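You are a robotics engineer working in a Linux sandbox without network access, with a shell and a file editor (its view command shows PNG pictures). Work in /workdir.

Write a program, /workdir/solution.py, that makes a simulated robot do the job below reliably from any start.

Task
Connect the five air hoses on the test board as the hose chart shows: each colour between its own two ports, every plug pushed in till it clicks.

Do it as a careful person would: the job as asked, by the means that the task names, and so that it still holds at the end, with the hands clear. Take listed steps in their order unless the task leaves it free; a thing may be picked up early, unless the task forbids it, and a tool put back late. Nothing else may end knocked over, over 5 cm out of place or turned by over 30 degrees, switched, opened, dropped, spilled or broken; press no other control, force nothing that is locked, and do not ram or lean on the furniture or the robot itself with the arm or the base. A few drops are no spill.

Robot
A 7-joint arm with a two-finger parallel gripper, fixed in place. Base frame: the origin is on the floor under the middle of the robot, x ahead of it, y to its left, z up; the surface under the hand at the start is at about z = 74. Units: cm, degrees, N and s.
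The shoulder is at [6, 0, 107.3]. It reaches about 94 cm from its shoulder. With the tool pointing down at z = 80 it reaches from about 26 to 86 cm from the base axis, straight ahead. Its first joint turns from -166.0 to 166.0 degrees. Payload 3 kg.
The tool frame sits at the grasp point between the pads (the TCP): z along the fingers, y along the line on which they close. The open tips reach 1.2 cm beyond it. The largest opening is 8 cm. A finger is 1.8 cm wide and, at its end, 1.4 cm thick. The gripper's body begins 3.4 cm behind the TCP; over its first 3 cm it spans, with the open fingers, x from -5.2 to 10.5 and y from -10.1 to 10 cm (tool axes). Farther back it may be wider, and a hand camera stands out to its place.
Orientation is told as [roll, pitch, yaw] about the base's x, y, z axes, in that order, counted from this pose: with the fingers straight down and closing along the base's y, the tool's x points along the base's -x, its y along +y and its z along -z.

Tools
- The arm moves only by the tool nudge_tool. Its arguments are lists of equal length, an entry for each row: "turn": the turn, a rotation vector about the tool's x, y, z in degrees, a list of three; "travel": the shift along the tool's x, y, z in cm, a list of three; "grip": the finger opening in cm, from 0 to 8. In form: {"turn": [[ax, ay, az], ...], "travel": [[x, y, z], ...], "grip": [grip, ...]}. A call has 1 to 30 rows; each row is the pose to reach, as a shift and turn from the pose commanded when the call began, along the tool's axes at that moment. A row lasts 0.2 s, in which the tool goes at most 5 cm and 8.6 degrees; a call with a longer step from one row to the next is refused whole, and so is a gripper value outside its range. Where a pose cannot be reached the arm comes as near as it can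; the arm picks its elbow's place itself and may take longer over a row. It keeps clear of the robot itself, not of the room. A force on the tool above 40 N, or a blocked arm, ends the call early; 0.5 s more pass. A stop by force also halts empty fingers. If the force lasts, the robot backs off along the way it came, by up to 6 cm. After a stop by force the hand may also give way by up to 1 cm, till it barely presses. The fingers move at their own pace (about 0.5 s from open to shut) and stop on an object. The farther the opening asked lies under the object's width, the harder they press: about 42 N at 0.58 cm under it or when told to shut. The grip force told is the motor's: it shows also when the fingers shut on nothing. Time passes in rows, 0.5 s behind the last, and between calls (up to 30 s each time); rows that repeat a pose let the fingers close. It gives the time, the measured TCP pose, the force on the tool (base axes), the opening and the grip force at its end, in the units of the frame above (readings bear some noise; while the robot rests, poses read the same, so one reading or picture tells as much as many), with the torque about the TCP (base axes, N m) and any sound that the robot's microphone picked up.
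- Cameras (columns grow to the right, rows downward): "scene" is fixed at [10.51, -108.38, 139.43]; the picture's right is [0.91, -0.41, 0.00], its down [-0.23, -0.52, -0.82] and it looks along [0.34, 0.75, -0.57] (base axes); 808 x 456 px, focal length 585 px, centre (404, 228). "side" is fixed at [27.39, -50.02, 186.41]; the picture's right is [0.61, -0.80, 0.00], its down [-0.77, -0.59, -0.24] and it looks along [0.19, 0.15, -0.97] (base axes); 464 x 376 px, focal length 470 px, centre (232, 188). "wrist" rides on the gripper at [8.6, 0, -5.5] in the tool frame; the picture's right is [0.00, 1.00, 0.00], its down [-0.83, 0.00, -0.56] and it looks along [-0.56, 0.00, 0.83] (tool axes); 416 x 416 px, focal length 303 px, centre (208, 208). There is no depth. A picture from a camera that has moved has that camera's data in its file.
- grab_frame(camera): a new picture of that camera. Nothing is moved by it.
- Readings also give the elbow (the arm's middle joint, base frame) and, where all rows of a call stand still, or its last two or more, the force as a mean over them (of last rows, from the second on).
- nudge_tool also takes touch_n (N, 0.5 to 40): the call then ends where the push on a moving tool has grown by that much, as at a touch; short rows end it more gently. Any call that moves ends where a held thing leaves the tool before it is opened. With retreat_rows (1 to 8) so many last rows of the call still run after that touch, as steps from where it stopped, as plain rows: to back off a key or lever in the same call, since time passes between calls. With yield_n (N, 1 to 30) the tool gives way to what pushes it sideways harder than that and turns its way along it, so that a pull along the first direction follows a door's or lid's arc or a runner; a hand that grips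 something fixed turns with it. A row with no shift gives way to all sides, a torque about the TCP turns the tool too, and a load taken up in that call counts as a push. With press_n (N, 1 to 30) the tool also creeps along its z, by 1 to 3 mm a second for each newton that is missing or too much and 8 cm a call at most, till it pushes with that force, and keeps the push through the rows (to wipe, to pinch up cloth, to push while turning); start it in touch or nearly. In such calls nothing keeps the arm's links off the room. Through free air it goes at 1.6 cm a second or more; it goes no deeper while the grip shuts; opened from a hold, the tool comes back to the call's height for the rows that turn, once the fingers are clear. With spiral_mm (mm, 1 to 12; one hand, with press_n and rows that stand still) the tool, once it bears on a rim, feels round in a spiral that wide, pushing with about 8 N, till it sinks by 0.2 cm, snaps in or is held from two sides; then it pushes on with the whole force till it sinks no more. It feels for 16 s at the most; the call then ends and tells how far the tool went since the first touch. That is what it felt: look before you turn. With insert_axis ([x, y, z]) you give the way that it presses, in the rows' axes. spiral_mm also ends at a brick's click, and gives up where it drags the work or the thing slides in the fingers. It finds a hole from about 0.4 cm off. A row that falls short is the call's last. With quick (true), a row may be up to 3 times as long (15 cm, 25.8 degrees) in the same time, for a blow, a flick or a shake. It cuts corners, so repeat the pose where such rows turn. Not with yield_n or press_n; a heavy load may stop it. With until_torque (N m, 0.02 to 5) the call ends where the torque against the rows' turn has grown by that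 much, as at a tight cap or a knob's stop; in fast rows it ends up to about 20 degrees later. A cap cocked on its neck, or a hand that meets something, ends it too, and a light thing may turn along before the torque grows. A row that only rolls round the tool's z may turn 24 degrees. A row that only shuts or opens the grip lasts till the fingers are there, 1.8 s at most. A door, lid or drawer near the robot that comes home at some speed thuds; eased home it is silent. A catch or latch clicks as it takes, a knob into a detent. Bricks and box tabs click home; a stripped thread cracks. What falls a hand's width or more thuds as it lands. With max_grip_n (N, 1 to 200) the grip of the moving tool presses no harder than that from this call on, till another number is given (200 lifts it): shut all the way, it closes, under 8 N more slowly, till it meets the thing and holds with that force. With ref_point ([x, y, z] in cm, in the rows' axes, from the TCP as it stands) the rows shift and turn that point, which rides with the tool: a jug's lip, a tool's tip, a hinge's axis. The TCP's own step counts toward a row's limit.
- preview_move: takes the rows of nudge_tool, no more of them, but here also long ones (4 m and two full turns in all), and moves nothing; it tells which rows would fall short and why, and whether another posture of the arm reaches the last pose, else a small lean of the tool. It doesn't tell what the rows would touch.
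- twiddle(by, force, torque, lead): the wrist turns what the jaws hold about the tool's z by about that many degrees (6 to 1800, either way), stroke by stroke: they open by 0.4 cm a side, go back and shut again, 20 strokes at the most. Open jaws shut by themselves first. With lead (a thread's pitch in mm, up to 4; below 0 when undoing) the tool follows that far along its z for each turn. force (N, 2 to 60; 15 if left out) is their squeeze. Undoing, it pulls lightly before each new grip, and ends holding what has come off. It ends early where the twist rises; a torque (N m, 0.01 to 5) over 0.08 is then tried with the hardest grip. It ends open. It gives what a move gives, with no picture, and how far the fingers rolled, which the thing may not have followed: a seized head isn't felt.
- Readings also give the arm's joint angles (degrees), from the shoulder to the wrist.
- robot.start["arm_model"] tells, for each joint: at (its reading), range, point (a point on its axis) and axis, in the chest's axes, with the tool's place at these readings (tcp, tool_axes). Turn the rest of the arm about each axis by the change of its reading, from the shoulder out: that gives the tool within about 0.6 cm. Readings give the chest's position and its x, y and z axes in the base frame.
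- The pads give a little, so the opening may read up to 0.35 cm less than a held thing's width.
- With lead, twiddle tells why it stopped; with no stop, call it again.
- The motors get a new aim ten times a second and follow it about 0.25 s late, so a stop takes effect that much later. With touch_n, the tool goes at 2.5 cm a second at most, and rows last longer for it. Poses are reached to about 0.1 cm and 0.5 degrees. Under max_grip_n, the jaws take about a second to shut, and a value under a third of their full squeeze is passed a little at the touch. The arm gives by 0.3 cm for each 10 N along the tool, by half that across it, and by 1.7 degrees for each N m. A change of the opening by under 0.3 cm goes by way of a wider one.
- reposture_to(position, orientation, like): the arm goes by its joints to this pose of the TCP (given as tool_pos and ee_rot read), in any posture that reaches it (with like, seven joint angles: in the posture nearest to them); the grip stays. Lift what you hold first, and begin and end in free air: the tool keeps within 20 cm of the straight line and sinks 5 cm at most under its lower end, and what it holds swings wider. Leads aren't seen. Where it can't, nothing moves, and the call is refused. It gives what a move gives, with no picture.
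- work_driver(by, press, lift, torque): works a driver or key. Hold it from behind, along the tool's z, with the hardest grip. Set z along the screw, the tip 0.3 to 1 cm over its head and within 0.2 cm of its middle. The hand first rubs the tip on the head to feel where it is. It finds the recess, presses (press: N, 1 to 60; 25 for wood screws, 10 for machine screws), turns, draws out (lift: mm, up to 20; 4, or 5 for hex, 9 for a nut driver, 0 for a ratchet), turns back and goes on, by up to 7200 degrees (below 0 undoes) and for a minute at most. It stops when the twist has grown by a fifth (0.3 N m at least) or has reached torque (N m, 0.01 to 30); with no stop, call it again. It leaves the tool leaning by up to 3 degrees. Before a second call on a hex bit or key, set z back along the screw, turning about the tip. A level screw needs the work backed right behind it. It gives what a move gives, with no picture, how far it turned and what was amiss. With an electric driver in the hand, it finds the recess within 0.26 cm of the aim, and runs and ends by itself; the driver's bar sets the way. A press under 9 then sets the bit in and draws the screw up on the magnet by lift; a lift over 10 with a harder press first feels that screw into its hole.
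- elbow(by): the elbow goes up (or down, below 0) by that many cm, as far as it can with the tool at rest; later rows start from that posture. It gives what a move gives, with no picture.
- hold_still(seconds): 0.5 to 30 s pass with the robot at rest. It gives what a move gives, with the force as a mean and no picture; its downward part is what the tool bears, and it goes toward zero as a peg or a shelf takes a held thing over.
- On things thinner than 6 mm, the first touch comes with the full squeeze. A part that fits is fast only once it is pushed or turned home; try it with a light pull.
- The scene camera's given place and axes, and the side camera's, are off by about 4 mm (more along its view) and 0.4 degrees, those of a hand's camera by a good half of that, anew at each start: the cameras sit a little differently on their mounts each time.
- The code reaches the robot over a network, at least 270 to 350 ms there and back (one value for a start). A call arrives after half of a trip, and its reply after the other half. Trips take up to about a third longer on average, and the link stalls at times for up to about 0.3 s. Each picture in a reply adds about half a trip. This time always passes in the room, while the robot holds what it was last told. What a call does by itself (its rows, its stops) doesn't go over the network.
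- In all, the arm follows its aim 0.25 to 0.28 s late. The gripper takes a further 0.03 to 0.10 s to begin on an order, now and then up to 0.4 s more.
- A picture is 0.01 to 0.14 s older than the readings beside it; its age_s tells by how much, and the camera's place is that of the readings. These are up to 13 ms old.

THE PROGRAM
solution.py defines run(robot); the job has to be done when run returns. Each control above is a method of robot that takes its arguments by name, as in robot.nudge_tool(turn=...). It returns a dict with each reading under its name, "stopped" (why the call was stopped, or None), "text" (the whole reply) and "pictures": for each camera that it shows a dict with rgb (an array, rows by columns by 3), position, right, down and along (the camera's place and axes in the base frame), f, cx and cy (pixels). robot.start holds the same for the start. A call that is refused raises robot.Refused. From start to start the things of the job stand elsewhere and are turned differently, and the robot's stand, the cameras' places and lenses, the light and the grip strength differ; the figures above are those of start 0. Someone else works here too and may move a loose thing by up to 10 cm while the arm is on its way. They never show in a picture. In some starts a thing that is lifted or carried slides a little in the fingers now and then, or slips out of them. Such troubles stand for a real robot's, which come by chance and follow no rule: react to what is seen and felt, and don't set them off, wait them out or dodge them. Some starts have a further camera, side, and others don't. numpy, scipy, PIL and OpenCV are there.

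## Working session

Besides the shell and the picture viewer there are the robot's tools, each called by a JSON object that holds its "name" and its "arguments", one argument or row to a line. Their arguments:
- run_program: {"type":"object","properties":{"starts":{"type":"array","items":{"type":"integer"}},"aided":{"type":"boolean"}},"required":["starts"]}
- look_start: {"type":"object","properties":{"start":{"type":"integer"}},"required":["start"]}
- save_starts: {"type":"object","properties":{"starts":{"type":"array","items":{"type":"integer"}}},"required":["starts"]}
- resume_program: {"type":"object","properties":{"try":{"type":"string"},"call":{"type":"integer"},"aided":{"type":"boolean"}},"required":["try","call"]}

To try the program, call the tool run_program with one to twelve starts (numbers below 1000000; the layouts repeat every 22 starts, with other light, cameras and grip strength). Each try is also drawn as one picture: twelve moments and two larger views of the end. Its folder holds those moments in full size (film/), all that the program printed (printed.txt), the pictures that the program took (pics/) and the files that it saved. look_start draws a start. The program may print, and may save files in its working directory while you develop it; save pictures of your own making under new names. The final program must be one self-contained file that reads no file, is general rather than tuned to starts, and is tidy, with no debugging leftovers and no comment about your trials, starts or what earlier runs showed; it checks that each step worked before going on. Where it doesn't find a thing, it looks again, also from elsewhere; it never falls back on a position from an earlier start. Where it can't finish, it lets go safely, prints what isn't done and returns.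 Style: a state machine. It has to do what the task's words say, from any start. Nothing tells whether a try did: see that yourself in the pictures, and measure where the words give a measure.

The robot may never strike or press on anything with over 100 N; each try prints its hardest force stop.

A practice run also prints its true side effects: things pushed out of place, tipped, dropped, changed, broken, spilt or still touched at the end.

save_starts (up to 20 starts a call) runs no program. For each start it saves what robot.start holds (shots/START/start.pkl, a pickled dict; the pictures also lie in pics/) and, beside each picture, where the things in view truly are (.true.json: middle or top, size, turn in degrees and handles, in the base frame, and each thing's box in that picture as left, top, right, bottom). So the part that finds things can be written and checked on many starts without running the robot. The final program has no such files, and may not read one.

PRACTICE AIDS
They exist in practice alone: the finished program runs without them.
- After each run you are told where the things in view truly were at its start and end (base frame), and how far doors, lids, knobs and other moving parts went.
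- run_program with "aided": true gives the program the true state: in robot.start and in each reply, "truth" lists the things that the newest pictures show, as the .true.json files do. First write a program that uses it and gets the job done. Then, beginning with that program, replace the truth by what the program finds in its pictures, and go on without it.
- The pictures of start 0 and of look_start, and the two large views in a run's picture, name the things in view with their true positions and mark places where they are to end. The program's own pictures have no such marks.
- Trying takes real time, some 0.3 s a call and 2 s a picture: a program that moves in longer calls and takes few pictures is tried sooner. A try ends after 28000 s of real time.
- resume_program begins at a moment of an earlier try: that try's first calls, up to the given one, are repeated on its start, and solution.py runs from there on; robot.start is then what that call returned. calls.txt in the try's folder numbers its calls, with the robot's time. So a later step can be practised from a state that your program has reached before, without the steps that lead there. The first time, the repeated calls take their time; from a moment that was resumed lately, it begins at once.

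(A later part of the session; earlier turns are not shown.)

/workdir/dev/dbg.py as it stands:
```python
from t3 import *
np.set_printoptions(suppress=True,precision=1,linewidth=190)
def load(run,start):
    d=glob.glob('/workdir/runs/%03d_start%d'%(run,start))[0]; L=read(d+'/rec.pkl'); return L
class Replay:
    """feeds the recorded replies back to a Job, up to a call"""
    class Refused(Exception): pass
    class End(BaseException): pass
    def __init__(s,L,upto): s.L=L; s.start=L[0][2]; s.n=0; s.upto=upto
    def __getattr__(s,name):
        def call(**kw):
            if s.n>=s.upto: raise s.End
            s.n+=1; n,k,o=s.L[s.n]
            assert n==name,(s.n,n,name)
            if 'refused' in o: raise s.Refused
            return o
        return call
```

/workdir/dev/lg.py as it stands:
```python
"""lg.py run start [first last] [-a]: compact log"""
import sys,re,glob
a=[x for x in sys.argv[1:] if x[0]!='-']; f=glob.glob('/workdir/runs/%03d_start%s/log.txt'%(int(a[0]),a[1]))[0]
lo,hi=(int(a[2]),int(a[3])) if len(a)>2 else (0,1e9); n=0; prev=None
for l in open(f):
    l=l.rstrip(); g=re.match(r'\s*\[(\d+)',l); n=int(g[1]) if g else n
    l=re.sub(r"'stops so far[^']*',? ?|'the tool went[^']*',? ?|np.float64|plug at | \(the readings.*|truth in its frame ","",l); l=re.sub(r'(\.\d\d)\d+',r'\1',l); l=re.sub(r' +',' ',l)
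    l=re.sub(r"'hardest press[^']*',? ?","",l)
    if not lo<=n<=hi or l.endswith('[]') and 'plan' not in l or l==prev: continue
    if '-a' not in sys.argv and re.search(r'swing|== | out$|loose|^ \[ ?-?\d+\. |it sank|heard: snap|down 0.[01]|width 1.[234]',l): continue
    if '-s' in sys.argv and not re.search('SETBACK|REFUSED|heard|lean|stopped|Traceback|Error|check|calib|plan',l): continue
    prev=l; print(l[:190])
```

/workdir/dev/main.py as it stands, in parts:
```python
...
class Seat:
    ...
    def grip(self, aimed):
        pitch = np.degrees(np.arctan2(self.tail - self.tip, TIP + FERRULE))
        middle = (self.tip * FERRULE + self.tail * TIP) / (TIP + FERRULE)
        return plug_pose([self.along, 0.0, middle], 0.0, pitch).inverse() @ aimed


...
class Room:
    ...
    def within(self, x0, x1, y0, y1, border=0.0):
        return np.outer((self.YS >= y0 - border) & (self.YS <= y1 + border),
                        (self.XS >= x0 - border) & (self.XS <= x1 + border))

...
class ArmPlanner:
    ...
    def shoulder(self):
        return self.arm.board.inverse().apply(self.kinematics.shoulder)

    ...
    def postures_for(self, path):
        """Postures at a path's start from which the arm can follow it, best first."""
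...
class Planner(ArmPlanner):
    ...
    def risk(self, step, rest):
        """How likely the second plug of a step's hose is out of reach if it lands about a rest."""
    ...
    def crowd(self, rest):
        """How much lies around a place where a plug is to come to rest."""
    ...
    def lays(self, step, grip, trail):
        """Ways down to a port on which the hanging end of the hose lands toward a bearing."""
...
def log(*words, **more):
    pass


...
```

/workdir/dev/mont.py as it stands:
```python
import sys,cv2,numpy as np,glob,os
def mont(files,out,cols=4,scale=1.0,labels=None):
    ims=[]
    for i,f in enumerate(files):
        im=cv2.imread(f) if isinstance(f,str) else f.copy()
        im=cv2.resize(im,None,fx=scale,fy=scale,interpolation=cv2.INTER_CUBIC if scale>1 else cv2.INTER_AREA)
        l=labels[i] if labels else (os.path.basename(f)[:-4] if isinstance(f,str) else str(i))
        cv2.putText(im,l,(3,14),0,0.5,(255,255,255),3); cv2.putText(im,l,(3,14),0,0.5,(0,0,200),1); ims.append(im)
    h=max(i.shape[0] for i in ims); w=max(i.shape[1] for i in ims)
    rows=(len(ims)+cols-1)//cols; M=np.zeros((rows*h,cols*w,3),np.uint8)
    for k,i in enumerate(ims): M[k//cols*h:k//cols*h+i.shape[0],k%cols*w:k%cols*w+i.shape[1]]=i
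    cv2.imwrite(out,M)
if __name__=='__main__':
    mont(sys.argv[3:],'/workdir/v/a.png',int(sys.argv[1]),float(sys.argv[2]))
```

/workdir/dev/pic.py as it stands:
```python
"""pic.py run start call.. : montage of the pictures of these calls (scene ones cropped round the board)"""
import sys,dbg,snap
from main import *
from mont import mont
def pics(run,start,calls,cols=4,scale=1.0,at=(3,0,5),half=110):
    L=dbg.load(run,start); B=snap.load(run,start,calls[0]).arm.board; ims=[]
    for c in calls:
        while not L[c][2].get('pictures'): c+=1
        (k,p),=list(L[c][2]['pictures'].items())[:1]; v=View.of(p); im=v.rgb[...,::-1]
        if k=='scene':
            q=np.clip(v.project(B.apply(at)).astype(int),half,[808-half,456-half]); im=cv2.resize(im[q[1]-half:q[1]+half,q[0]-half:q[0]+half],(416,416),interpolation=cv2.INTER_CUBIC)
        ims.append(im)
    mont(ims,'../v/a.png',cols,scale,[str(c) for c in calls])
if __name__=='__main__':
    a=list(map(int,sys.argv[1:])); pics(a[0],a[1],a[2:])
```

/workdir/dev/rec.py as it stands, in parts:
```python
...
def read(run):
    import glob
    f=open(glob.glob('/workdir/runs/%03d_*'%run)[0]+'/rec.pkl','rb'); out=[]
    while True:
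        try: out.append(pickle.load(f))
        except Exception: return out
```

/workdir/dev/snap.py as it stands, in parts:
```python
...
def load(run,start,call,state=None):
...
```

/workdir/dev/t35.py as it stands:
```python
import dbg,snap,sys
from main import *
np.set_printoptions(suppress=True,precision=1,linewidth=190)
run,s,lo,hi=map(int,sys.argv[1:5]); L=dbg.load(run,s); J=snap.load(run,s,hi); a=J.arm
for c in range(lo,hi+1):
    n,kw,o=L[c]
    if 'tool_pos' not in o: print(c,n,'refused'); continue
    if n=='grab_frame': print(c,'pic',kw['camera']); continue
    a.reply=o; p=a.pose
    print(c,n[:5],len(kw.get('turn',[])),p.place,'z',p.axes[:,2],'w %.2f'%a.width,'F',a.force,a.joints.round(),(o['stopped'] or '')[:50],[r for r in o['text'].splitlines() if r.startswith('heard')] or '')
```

```bash
cd /workdir/dev; export OMP_NUM_THREADS=1; c=$(grep -m1 "find_plug.*AIR 1" ../runs/037_start114/log.txt | sed 's/\[\([0-9]*\)\].*/\1/'); python lg.py 37 114 $c 960 | grep -v "^\[[0-9]*\] \(stands\|check\)" | cut -c1-160
```

```text
[252] plan ['blue [13.3 -9.2 0.6]', 'blue [ 5.9 -42.9 0.6]'] ('blue hose at [ 6.8 -39. 0.2]', (14.9), (27.33)) ['blue [15. 40. 0.6]']
[257] close [ 6.79 -39.03 0.25] -99.5 0.0 0.93 4.0 True | [ 4.06 -0.23 0.36]
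[257] grasp 27.33 0.0 0 90.0 [0. 0. 1.1] [ 0. -1. 0.] 3.2
[261] width 0.4 44.4
 [262 nudge_tool t=806.3] ["stopped in row 16: the force on the tool changed by as much as was asked; the commanded pose now lies on the row's line, as far alon
[263] SETBACK the arm stopped short: stopped in row 16: the force on the tool changed by as much as was asked; the commanded pose now lies on the row's line, as
 [267 nudge_tool t=835.5] ['heard: thud']
[278] plan ['blue [ 12. -51.3 0.6]', 'blue [ -0.4 -24. 0.6]'] ('blue hose at [ 6.2 -26.4 0.2]', (17.8), (28.33)) ['blue [15. 40. 0.6]']
[283] close [ 6.18 -26.4 0.25] 157.0 0.0 0.93 7.0 True | [6.98 0.41 0.36]
[283] grasp 28.33 0.0 0 90.0 [0. 0. 1.1] [ 0. -1. 0.] 3.2
 [286 nudge_tool t=869.1] ['stopped in row 1: the force on the tool passed its limit at 40 N
[286] width 2.07 0.1
[287] SETBACK the fingers missed the blue hose at [ 6.2 -26.4 0.2]
[300] plan ['blue [ 12. -51.2 0.6]', 'blue [ -0.3 -24. 0.6]'] ('blue hose at [ 9.8 -28.8 0.2]', (18.1), (29.83)) ['blue [15. 40. 0.6]']
[306] SETBACK the blue hose at [ 9.8 -28.8 0.2] is no longer there
[319] plan ['blue [ 12. -51.2 0.6]', 'blue [ -0.3 -24. 0.6]'] ('blue hose at [ 12.6 -36.8 0.2]', (24.6), (30.83)) ['blue [15. 40. 0.6]']
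[324] close [ 12.51 -36.83 0.25] -97.3 0.0 0.95 14.5 True | [14.52 1.4 0.46]
[324] grasp 30.83 0.0 0 90.0 [0. 0. 1.1] [ 0. -1. 0.] 3.2
 [326 nudge_tool t=958.1] ["stopped in row 8: the force on the tool changed by as much as was asked; the commanded pose now lies on the row's line, as far along
[326] down 0.52 [-0.4 1.1 1.7]
[327] SETBACK the fingers met something on their way to the blue hose at [ 12.5 -36.8 0.2]
[340] plan ['blue [ 11.9 -51.2 0.6]', 'blue [ -0.4 -24.1 0.6]'] ('blue hose at [ 11.7 -31.3 0.2]', (19.0), (30.83)) ['blue [15. 40. 0.6]']
[345] close [ 11.3 -31.49 0.25] 122.0 0.0 0.94 14.5 True | [12.39 6.03 0.36]
[345] grasp 30.83 0.0 0 90.0 [0. 0. 1.1] [ 0. -1. 0.] 3.2
 [347 nudge_tool t=1009.3] ["stopped in row 8: the force on the tool changed by as much as was asked; the commanded pose now lies on the row's line, as far alon
[347] down 0.65 [-0.9 0.8 2.5]
[348] SETBACK the fingers met something on their way to the blue hose at [ 11.3 -31.5 0.2]
[361] plan ['blue [ 11.9 -51.2 0.6]', 'blue [ -0.4 -24. 0.6]'] ('blue hose at [ 3.4 -25.3 0.2]', (23.4), (35.33)) ['blue [15. 40. 0.6]']
[366] close [ 3.34 -25.59 0.25] 161.0 0.0 0.94 4.0 True | [ 3.96 -0.19 0.36]
[366] grasp 31.33 0.0 0 90.0 [0. 0. 1.1] [-0.5 -0.9 -0. ] 2.3
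[368] down 0.22 [-0.2 -1.1 0. ]
[369] width 0.3 44.4
[389] plan ['blue [12.1 7. 0.9]', 'blue [17.6 39.8 0.6]'] ('blue [12.1 7. 0.9]', (-11.0), (1.66)) []
[394] close [12.04 7.01 0.8 ] -120.0 0.7 0.96 0.0 True | [0.02 0.02 0.11]
[395] SETBACK cannot get at the blue [12. 7. 0.8]
[408] plan ['blue [17.6 39.8 0.8]', 'blue [12. 7. 0.8]'] ('blue [17.6 39.8 0.8]', (-4.7), (1.66)) []
[413] close [17.58 39.83 0.65] 56.7 0.0 0.95 0.0 True | [-0.05 -0.04 0.16]
[413] grasp 1.66 0.0 0 42.0 [-0.45 0. 0.96] [ 0. -1. 0.] 3.2
[417] held 0.02 0.07 1.25 | [ 0.01 -0.01 0.31]
[419] lay blue [19.1 41. 0.9] 13.75
[422] held 0.02 0.13 1.23 | [0. 0.03 0.26]
[424] pushed [-0.13 0.24 1.3 ] aside -0.27 tip 0.10 tail 0.08 True [-0.1 -0.1 7.1] 1271.4
[436] plan ['blue [ 6.7 39.2 1.1]'] ('blue [ 6.7 39.2 1.1]', (-9.7), (0.0)) ['blue [21.4 38. 0.6]']
[442] close [ 6.56 39.18 0.65] 63.9 0.0 0.96 0.0 True | [ 0.01 -0. 0.06]
[442] grasp 1.66 0.0 0 60.0 [-0.45 0. 0.96] [ 0. -1. 0.] 3.2
[457] plan ['blue [11. 36.3 1. ]'] ('blue [11. 36.3 1. ]', (-5.9), (0.0)) ['blue [21.4 38. 0.6]']
[462] close [10.89 36.29 0.65] 53.4 0.0 0.97 0.0 True | [ 0.08 -0.09 0.06]
[462] grasp 1.66 0.0 0 60.0 [-0.45 0. 0.96] [ 0. -1. 0.] 3.2
 [466 nudge_tool t=1391.5] ['stopped in row 5: the held thing left the tool; the commanded pose is now the measured one']
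[467] SETBACK the arm stopped short: stopped in row 5: the held thing left the tool; the commanded pose is now the measured one
[476] plan ['blue [10.7 37.5 0.6]'] ('blue [10.7 37.5 0.6]', (-0.2), (9.66)) ['blue [21.4 38. 0.6]']
[482] close [10.68 37.47 0.65] 58.3 0.0 0.97 0.0 True | [-0.01 -0.07 0.06]
[482] grasp 1.66 0.0 0 60.0 [-0.45 0. 0.96] [ 0. -1. 0.] 3.2
[498] plan ['blue [11.9 35.1 1. ]'] ('blue [11.9 35.1 1. ]', (1.5), (8.0)) ['blue [21.4 38. 0.6]']
[503] close [11.76 35.07 0.65] 48.9 0.0 0.96 0.0 True | [ 0.03 -0.09 0.06]
[503] grasp 1.66 0.0 0 60.0 [-0.45 0. 0.96] [ 0. -1. 0.] 3.2
 [507 nudge_tool t=1505.4] ['stopped in row 4: the held thing left the tool; the commanded pose is now the measured one']
[508] SETBACK the arm stopped short: stopped in row 4: the held thing left the tool; the commanded pose is now the measured one
[517] plan ['blue [11. 36.4 0.6]'] ('blue [11. 36.4 0.6]', (7.4), (17.66)) ['blue [21.4 38. 0.6]']
[523] close [10.92 36.39 0.65] 55.0 0.0 0.97 0.0 True | [ 0.08 -0.14 0.06]
[523] grasp 1.66 0.0 0 60.0 [-0.45 0. 0.96] [ 0. -1. 0.] 3.2
[538] plan ['blue [12.2 34.2 1. ]'] ('blue [12.2 34.2 1. ]', (3.0), (9.66)) ['blue [21.4 38. 0.6]']
[543] close [12.12 34.18 0.65] 47.7 0.0 0.94 0.0 True | [ 0.01 -0. 0.06]
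[543] grasp 1.66 0.0 0 60.0 [-0.45 0. 0.96] [ 0. -1. 0.] 3.2
[558] plan ['blue [12.6 33.5 1. ]'] ('blue [12.6 33.5 1. ]', (7.4), (8.33)) []
[563] close [12.55 33.48 0.65] 43.1 0.0 0.96 0.0 True | [ 0.01 -0.1 0.06]
[564] SETBACK cannot get at the blue [12.6 33.5 0.6]
[574] plan ['blue [12.6 33.5 0.6]'] ('blue [12.6 33.5 0.6]', (10.4), (17.66)) ['blue [21.4 38. 0.6]']
[580] close [12.56 33.5 0.65] 43.9 0.0 0.96 0.0 True | [-0.01 -0.1 0.06]
[580] grasp 1.66 0.0 0 60.0 [-0.45 0. 0.96] [ 0. -1. 0.] 3.2
[582] down 0.22 [ 0.5 -0.1 -0.2]
[595] plan ['blue [12.7 33.3 1.1]'] None []
[610] plan ['blue [12.7 33.3 0.6]'] None []
[632] plan ['blue [12.7 33.3 0.6]'] None []
[644] arch [(18.70, [-1.4, 24.9, 4.6], 64, 54), (16.70, [-0.5, 25.8, 3.1], 27, 47), (14.70, [0.9, 26.3, 1.7], 21, 37)]
[649] close [-1.38 24.93 4.63] 64.2 53.5 0.0 18.70 True | [-5.42 0.01 -4.89]
[649] grasp 12.23 0.0 0 46.0 [0. 0. 0.2] [ 0. -1. 0.] 3.2
[652] width 0.03 33.9
[653] SETBACK the fingers missed the blue hose at [-1.4 24.9 4.6]
[663] plan ['blue [13.5 35.7 0.6]'] None []
[678] plan ['blue [13.5 35.7 0.6]'] None []
[699] plan ['blue [13.5 35.7 0.6]'] None []
[711] arch [(18.70, [-0.0, 26.1, 2.8], 49, 49)]
[716] close [-2.00e-02 2.60e+01 2.83e+00] 49.3 48.8 0.0 18.70 True | [-8.16 -1.52 -4.39]
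[716] grasp 15.23 0.0 -12 51.0 [0. 0. 0.2] [ 0. -1. 0.] 3.2
 [719 nudge_tool t=1984.3] ['stopped in row 1: the force on the tool passed its limit at 40 N
 [720 nudge_tool t=1985.5] ["stopped in row 2: the force on the tool changed by as much as was asked; the commanded pose now lies on the row's line, as far alon
[721] SETBACK the arm stopped short: stopped in row 2: the force on the tool changed by as much as was asked; the commanded pose now lies on the row's line, as 
[731] plan ['blue [13. 36.2 0.6]'] None []
[746] plan ['blue [13. 36.2 0.6]'] None []
[767] plan ['blue [12.9 36.2 0.6]'] None []
[779] arch [(18.70, [-0.2, 26.3, 3.2], 47, 47), (16.70, [0.9, 27.2, 1.8], 30, 33)]
[784] close [-0.19 26.28 3.17] 46.7 47.0 0.0 18.70 True | [-8.02 -2.18 -4.33]
[784] grasp 16.90 0.0 -12 53.0 [0. 0. 0.2] [-0. 1. -0.] 3.2
[788] width 0.4 43.6
 [789 nudge_tool t=2110.6] ["stopped in row 7: the force on the tool changed by as much as was asked; the commanded pose now lies on the row's line, as far alon
[790] SETBACK the arm stopped short: stopped in row 7: the force on the tool changed by as much as was asked; the commanded pose now lies on the row's line, as 
 [794 nudge_tool t=2124.1] ["stopped in row 4: the force on the tool changed by as much as was asked; the commanded pose now lies on the row's line, as far alon
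 [795 nudge_tool t=2125.5] ["stopped in row 2: the force on the tool changed by as much as was asked; the commanded pose now lies on the row's line, as far alon
 [797 nudge_tool t=2130.1] ["stopped in row 2: the force on the tool changed by as much as was asked; the commanded pose now lies on the row's line, as far alon
 [799 nudge_tool t=2133.1] ["stopped in row 2: the force on the tool changed by as much as was asked; the commanded pose now lies on the row's line, as far alon
 [802 reposture_to t=2136.6] ['heard: pop, thud', 'stopped: the force on the tool passed its limit at 42 N
[803] SETBACK the arm stopped short: the force on the tool passed its limit at 42 N
[825] plan ['blue [12.4 37. 0.6]'] ('blue [12.4 37. 0.6]', (0.9), (9.66)) ['blue [11.9 30. 0.6]']
[830] close [12.31 37.07 0.89] 64.3 2.2 0.97 0.0 True | [ 0.03 -0.05 -0.18]
[830] grasp 1.66 0.0 0 60.0 [-0.45 0. 0.96] [ 0. -1. 0.] 3.2
[845] plan ['blue [ 7.2 35.8 1. ]'] ('blue [ 7.2 35.8 1. ]', (-7.4), (1.66)) ['blue [11.9 30. 0.6]']
[850] close [ 7.13 35.84 0.95] 70.4 12.6 0.97 0.0 True | [ 0.06 -0.08 -0.01]
[850] grasp 0.0 0.0 0 45.0 [-0.45 0. 0.96] [ 0. -1. 0.] 3.2
[865] plan ['blue [16.7 18.6 0.9]'] ('blue [16.7 18.6 0.9]', (6.5), (8.33)) []
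[870] close [16.73 18.57 1.18] -16.3 6.0 0.89 0.0 True | [-0. -0.05 -0.06]
[871] SETBACK cannot get at the blue [16.7 18.6 1.2]
[881] plan ['blue [16.7 18.6 1.2]'] ('blue [16.7 18.6 1.2]', (6.6), (11.33)) ['blue [11.9 30. 0.6]']
[886] close [16.66 18.59 1.23] -21.8 22.6 0.96 0.0 True | [ 0.1 -0.04 -0.04]
[886] grasp 3.33 0.0 0 75.0 [-0.45 0. 0.9 ] [ 0. -1. 0.] 3.2
[901] plan ['blue [12.7 30.4 1.2]'] ('blue [12.7 30.4 1.2]', (-4.0), (1.66)) ['blue [11.9 30. 0.6]']
[907] close [12.63 30.38 1.29] 49.9 24.9 0.96 0.0 True | [-0.03 0.04 -0.05]
[907] grasp 1.66 0.0 0 60.0 [-0.45 0. 0.96] [ 0. -1. 0.] 3.2
[922] plan ['blue [ 6.6 33.2 1.2]'] ('blue [ 6.6 33.2 1.2]', (-7.5), (0.0)) ['blue [11.9 30. 0.6]']
[927] close [ 6.61 33.26 1.29] 78.4 25.6 0.96 0.0 True | [ 0. 0.01 -0.04]
[927] grasp 0.0 0.0 0 45.0 [-0.45 0. 0.96] [ 0. -1. 0.] 3.2
[942] plan ['blue [16.9 19. 0.9]'] ('blue [16.9 19. 0.9]', (4.6), (6.66)) []
[947] close [16.82 19.01 1.4 ] -24.5 29.7 0.95 0.0 True | [ 0.03 -0.03 0.08]
[947] grasp 1.66 0.0 0 42.0 [-0.45 0. 0.96] [ 0. -1. 0.] 3.2
[951] held 0.0 0.07 1.36 | [ 0.02 0.03 -0.02]
[953] held 0.0 0.7 1.36 | [ 0.02 0. -0.06]
[955] pushed [0.21 0.07 1.24] aside 0.22 tip 0.00 tail 0.20 True [-0.3 -0. 6.7] 2612.3
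 [960 nudge_tool t=2626.1] ['heard: thud']
```

```bash
cd /workdir/dev; export OMP_NUM_THREADS=1; python -c "
import pic
pic.pics(37,114,[255,257,263,268,283,287,422,430,436,442,467,644],cols=4,scale=0.9,half=125,at=(6,0,5))"; python t35.py 37 114 283 287 | cut -c1-200;  python t35.py 37 114 418 430 | cut -c1-200
```

```text
283 grab_frame refused
284 nudge 5 [  6.2 -26.3   3.5] z [ 0.  0. -1.] w 3.19 F [ 0.  -0.4  0.3] [  2.  46.  -2.  97.   2.  38. -22.]  
285 nudge 8 [  6.3 -26.4   1.2] z [ 0.  0. -1.] w 3.19 F [0.5 0.4 0.8] [  2.  48.  -1.  95.   2.  36. -22.]  
286 nudge 3 [  6.3 -26.4   1.3] z [ 0. -0. -1.] w 2.07 F [-1.3  1.7  6.8] [  2.  48.  -1.  95.   2.  36. -22.] stopped in row 1: the force on the tool passed its 
287 grab_frame refused
418 nudge 21 [ 9.6 28.1 42.6] z [-0.  -0.1 -1. ] w 1.22 F [-0.2  0.2 -0.4] [-40. -42.  73. 108.  36.  89. 104.]  
419 repos 0 [17.  25.9 43.5] z [-0.5  0.5 -0.7] w 1.25 F [-0.1 -0.3 -0.7] [  8.  45.  58.  59.   1. 118. -92.]  
420 hold_ 0 [17.  25.8 43.5] z [-0.5  0.5 -0.7] w 1.23 F [ 0.   0.  -0.4] [  8.  45.  58.  59.   1. 118. -92.]  
421 nudge 22 [ 5.5 17.6  9.6] z [-0.3  0.6 -0.7] w 1.23 F [ 0.4 -0.1 -0.4] [ -22.   45.   55.  120.   -6.   62. -127.]  
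422 grab_frame refused
423 nudge 5 [ 5.4 17.5  8.3] z [-0.3  0.6 -0.7] w 1.23 F [-0.2  0.1 -0.5] [ -22.   46.   54.  121.   -7.   60. -128.]  
424 nudge 3 [ 5.3 18.   6.6] z [-0.3  0.6 -0.7] w 1.23 F [-0.1 -0.1  7.1] [ -20.   49.   53.  120.   -8.   60. -128.] stopped in row 3: it sank and bears again, or is h ['heard: snap']
425 nudge 3 [ 5.3 18.   6.6] z [-0.3  0.6 -0.7] w 2.61 F [ 0.  -0.1 -0. ] [ -20.   49.   53.  120.   -8.   60. -128.]  
426 nudge 5 [ 7.  15.  11.3] z [-0.3  0.6 -0.7] w 2.61 F [-0.8  0.8 -0.2] [ -23.   46.   55.  116.   -6.   68. -128.]  
427 nudge 3 [ 7.  15.  11.3] z [-0.3  0.6 -0.7] w 5.04 F [-0.3 -0.2  0.1] [ -23.   46.   55.  116.   -6.   68. -128.]  
428 grab_frame refused
429 nudge 12 [ 9.1 11.7 36. ] z [-0.3  0.6 -0.7] w 5.04 F [0.1 0.3 0.3] [ -32.   31.   69.   98.    7.   97. -125.]  
430 grab_frame refused
```

View /workdir/v/a.png

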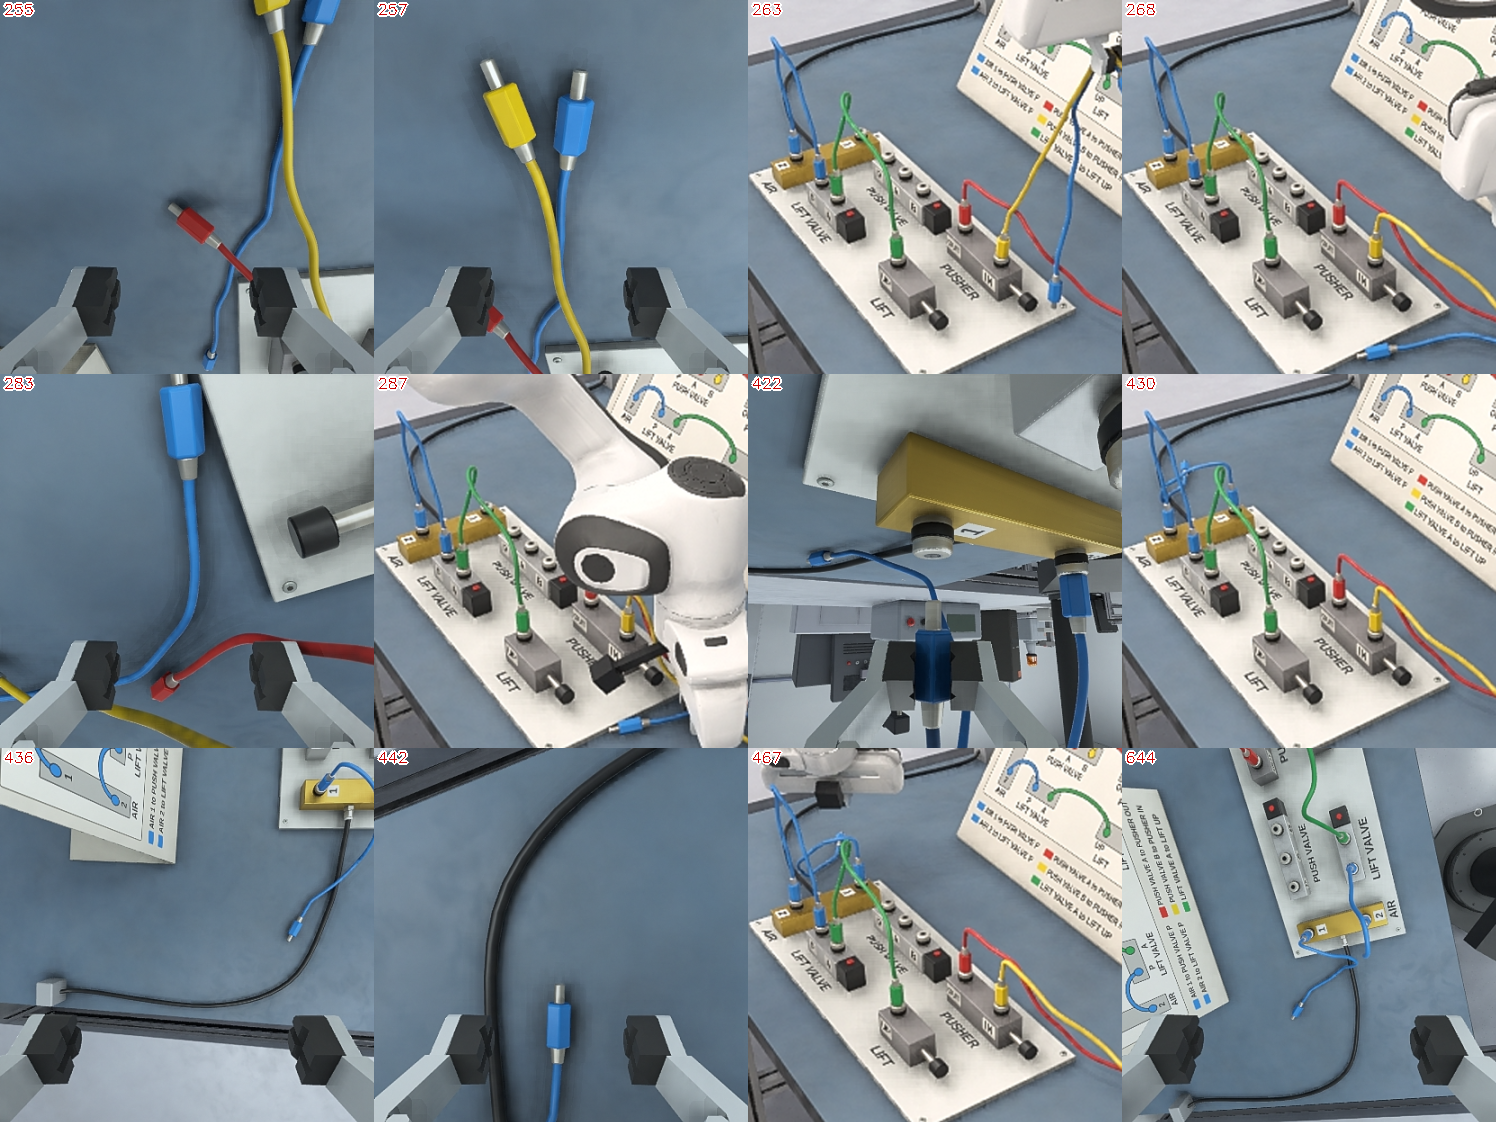

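```bash
cd /workdir/dev; export OMP_NUM_THREADS=1; cat > t50.py <<'EOF'
import glob,re,snap
from main import *
for run in (35,36):
  for d in sorted(glob.glob('/workdir/runs/%03d_start*'%run)):
    s=int(d.split('start')[1]); t=open(d+'/log.txt').read(); o=[]
    for port in ('PUSHER OUT','AIR 1'):
        m=re.search(r'\[(\d+)\] == inspect \S+ '+port,t); J=snap.load(run,s,int(m[1]),'inspect'); A=J.approach
        n=len(re.findall(r'== inspect \S+ '+port,t))
        o.append('%s %s %s c%d n%d'%(port[-5:],'shift' if J.rests else 'fetch','%s(%d,%d)'%('hose' if A.grasp.plug.lead else 'plug',*A.grasp.plug.place[:2]),A.grasp.cost,n))
    L=[p for p in J.planner.loose if p.match>.75]
    print(s,s%22,J.planner.shoulder[:2].round(),' | '.join(o),' '.join('%s(%d,%d)'%(p.colour[0],*p.place[:2]) for p in L))
EOF
python t50.py; cat > t51.py <<'EOF'
import snap,sys,re,time
from main import *
for run,s in ((35,130),(36,114),(36,118)):
    t=open('/workdir/runs/%03d_start%d/log.txt'%(run,s)).read()
    c=int(re.findall(r'\[(\d+)\] == carry \S+ PUSHER IN',t)[0])
    J=snap.load(run,s,c,'carry'); P=J.planner; grip=J.seat.grip(J.held.grip); st=J.step
    print(s,[str(p) for p in P.loose if p.place[1]<-20],'blue cells',(J.room.hoses['blue']&J.room.within(-10,25,-50,-30)).sum())
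    for trail in (-60,-66,-72,-78,-84,-92,-100):
        for path,rest in P.lays(st,grip,trail):
            if P.postures_for(path): print('  ',trail,rest.place.round(),round(rest.yaw),'crowd %.1f risk %.2f'%(P.crowd(rest),P.risk(st,rest))); break
EOF
python t51.py
```

```text
110 0 [-30.  29.] R OUT shift hose(19,-32) c9 n2 | AIR 1 fetch plug(15,-39) c8 n1 b(14,-4) b(15,-39) y(6,-42) r(13,-28)
111 1 [-42.   0.] R OUT fetch plug(19,-6) c6 n1 | AIR 1 fetch plug(11,-43) c1 n1 b(15,-9) b(11,-43) y(6,-43) r(16,-32)
126 16 [-30.  34.] R OUT shift plug(11,-39) c1 n2 | AIR 1 shift plug(7,-42) c1 n2 b(14,-8) b(7,-42) y(0,-43) r(16,-31)
127 17 [-42.  10.] R OUT fetch plug(16,-44) c0 n1 | AIR 1 fetch plug(26,-36) c1 n1 b(23,-2) b(26,-36) y(6,-43) r(15,-33)
128 18 [-41.  19.] R OUT fetch plug(10,-29) c5 n1 | AIR 1 fetch plug(18,-7) c5 n1 b(18,-7) b(15,-42) y(19,4) r(12,-26) y(10,35)
129 19 [-42.  24.] R OUT shift plug(16,-34) c3 n2 | AIR 1 shift hose(15,-7) c7 n2 b(29,17) b(11,-11) y(5,-43) r(12,-31)
130 20 [-42.  19.] R OUT fetch plug(22,-36) c1 n1 | AIR 1 shift hose(7,-34) c8 n6 b(13,-7) b(5,-41) y(7,-42) r(14,-33)
131 21 [-42.   0.] R OUT fetch plug(18,-44) c1 n1 | AIR 1 fetch plug(12,-38) c6 n1 b(14,-4) b(12,-38) y(6,-42) r(17,-31)
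112 2 [-31.  19.] R OUT fetch plug(18,-41) c1 n1 | AIR 1 fetch plug(6,-39) c8 n1 b(14,-5) b(6,-39) y(2,-42) r(17,-31)
113 3 [-42. -10.] R OUT fetch plug(17,-5) c1 n1 | AIR 1 fetch plug(13,-35) c6 n1 b(13,-35) b(12,-1) y(6,-41) r(9,-34)
114 4 [-42.  20.] R OUT shift hose(16,-32) c10 n2 | AIR 1 shift plug(5,-42) c3 n2 b(13,-9) b(5,-42) y(5,-39) r(12,-30)
115 5 [-41.  18.] R OUT fetch plug(18,2) c1 n1 | AIR 1 shift plug(13,-39) c3 n2 b(13,-4) b(13,-39) y(4,-41) r(10,-33)
116 6 [-42.  10.] R OUT fetch plug(23,-39) c1 n1 | AIR 1 fetch plug(9,-39) c8 n1 b(14,-5) b(9,-39) y(1,-43) y(11,-70) r(16,-31)
117 7 [-30.  25.] R OUT fetch plug(18,-5) c1 n1 | AIR 1 fetch plug(15,-38) c5 n1 b(14,-3) b(15,-38) y(7,-41) r(10,-33)
118 8 [-42.  23.] R OUT shift plug(17,-14) c5 n2 | AIR 1 shift plug(14,-3) c3 n2 b(14,-3) b(7,-37) y(0,-43) r(14,-34)
119 9 [-42.   0.] R OUT fetch plug(19,-36) c1 n1 | AIR 1 fetch plug(27,-38) c1 n1 b(17,-5) b(27,-38) y(6,-43) y(11,-66) r(15,-31)
120 10 [-42.  24.] R OUT shift hose(25,-14) c17 n2 | AIR 1 shift plug(8,-43) c1 n2 b(15,-9) b(8,-43) y(-2,-42) r(14,-31)
121 11 [-30.  25.] R OUT fetch plug(22,-9) c1 n1 | AIR 1 fetch plug(19,6) c1 n1 b(19,6) b(10,39) r(17,-31) y(6,-43) r(20,-43)
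122 12 [-42.  10.] R OUT fetch plug(21,-6) c1 n1 | AIR 1 fetch plug(7,-42) c1 n1 b(13,-8) b(7,-42) y(1,-41) r(15,-33)
123 13 [-31.  25.] R OUT fetch plug(30,-35) c0 n1 | AIR 1 fetch plug(14,-40) c5 n1 b(14,-5) b(14,-40) y(6,-42) r(14,-31) y(12,-65)
130 ['red plug at [ 22.6 -35.9   0.9]', 'blue plug at [  5.6 -41.4   0.6]'] blue cells 149
   -60 [ 12. -41.   1.] -46 crowd 0.0 risk 0.00
   -66 [ 10. -42.   1.] -54 crowd 1.6 risk 0.17
   -72 [  8. -42.   1.] -61 crowd 3.9 risk 0.67
   -78 [  6. -42.   1.] -69 crowd 0.8 risk 0.43
   -84 [  4. -42.   1.] -76 crowd 3.9 risk 0.83
   -92 [  1. -42.   1.] -86 crowd 1.3 risk 0.17
   -100 [ -1. -41.   1.] -96 crowd 0.0 risk 0.00
114 ['blue plug at [  5.9 -42.9   0.6]', 'red plug at [ 13.9 -46.7   0.6]'] blue cells 175
118 ['blue plug at [  7.7 -37.2   0.6]', 'red plug at [  8.4 -48.1   0.6]'] blue cells 117
   -60 [ 13. -41.   1.] -49 crowd 0.5 risk 0.00
   -66 [ 10. -42.   1.] -54 crowd 1.8 risk 0.07
   -72 [  8. -42.   1.] -61 crowd 1.8 risk 0.27
   -78 [  6. -42.   1.] -69 crowd 1.3 risk 0.07
   -84 [  4. -42.   1.] -76 crowd 1.3 risk 0.00
   -92 [  1. -42.   1.] -86 crowd 0.0 risk 0.00
   -100 [ -1. -41.   1.] -96 crowd 0.0 risk 0.00
```

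```bash
cd /workdir; ls; ls dev; wc -l dev/p*.py; cat solution.py | head -60
```

```text
dev
pics
runs
shots
solution.py
start0
v
__pycache__
ba0.py
board0.py
boards.pkl
build.sh
charts.pkl
close.pkl
close.py
dbg.py
dry.py
e1.py
e2.py
ed.py
exp1.py
final.py
heldset.py
ikm.py
ins.pkl
ins.py
k1.py
k2.py
k3.py
kin0.py
lay.py
lays.pkl
lays.py
lg.py
lib0.py
main.py
mont.py
o1.txt
o2.txt
old
ortho.py
p1_geometry.py
p2_arm.py
p3_board.py
p4_plugs.py
p5_room.py
p6_plan.py
p7_job.py
pic.py
rec.py
res.py
resnap.py
scen.py
sheet.py
show.py
show3.sh
snap.py
sol_wrap.py
strip.py
syn.py
t1.py
t10.py
t11.py
t12.py
t13.py
t14.py
t15.py
t16.py
t17.py
t18.py
t19.py
t20.py
t21.py
t22.py
t23.py
t24.py
t25.py
t26.py
t27.py
t27_19.pkl
t27_21.pkl
t28.py
t3.py
t30.py
t31.py
t32.py
t33.py
t34.py
t35.py
t36.py
t37.py
t38.py
t39.py
t4.py
t40.py
t41.py
t42.py
t43.py
t44.py
t45.py
t46.py
t47.py
t48.py
t49.py
t5.py
t50.py
t51.py
t6.py
t7.py
t8.py
t9.py
why.py
wrap.py
   283 dev/p1_geometry.py
   146 dev/p2_arm.py
   121 dev/p3_board.py
   322 dev/p4_plugs.py
   241 dev/p5_room.py
   526 dev/p6_plan.py
   568 dev/p7_job.py
    15 dev/pic.py
  2222 total
import sys; sys.path.insert(0,'/workdir/dev')
import scen
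def run(robot):
    scen.go(robot,{118:'hook',114:'hook',115:'hook',123:'hook'})
```

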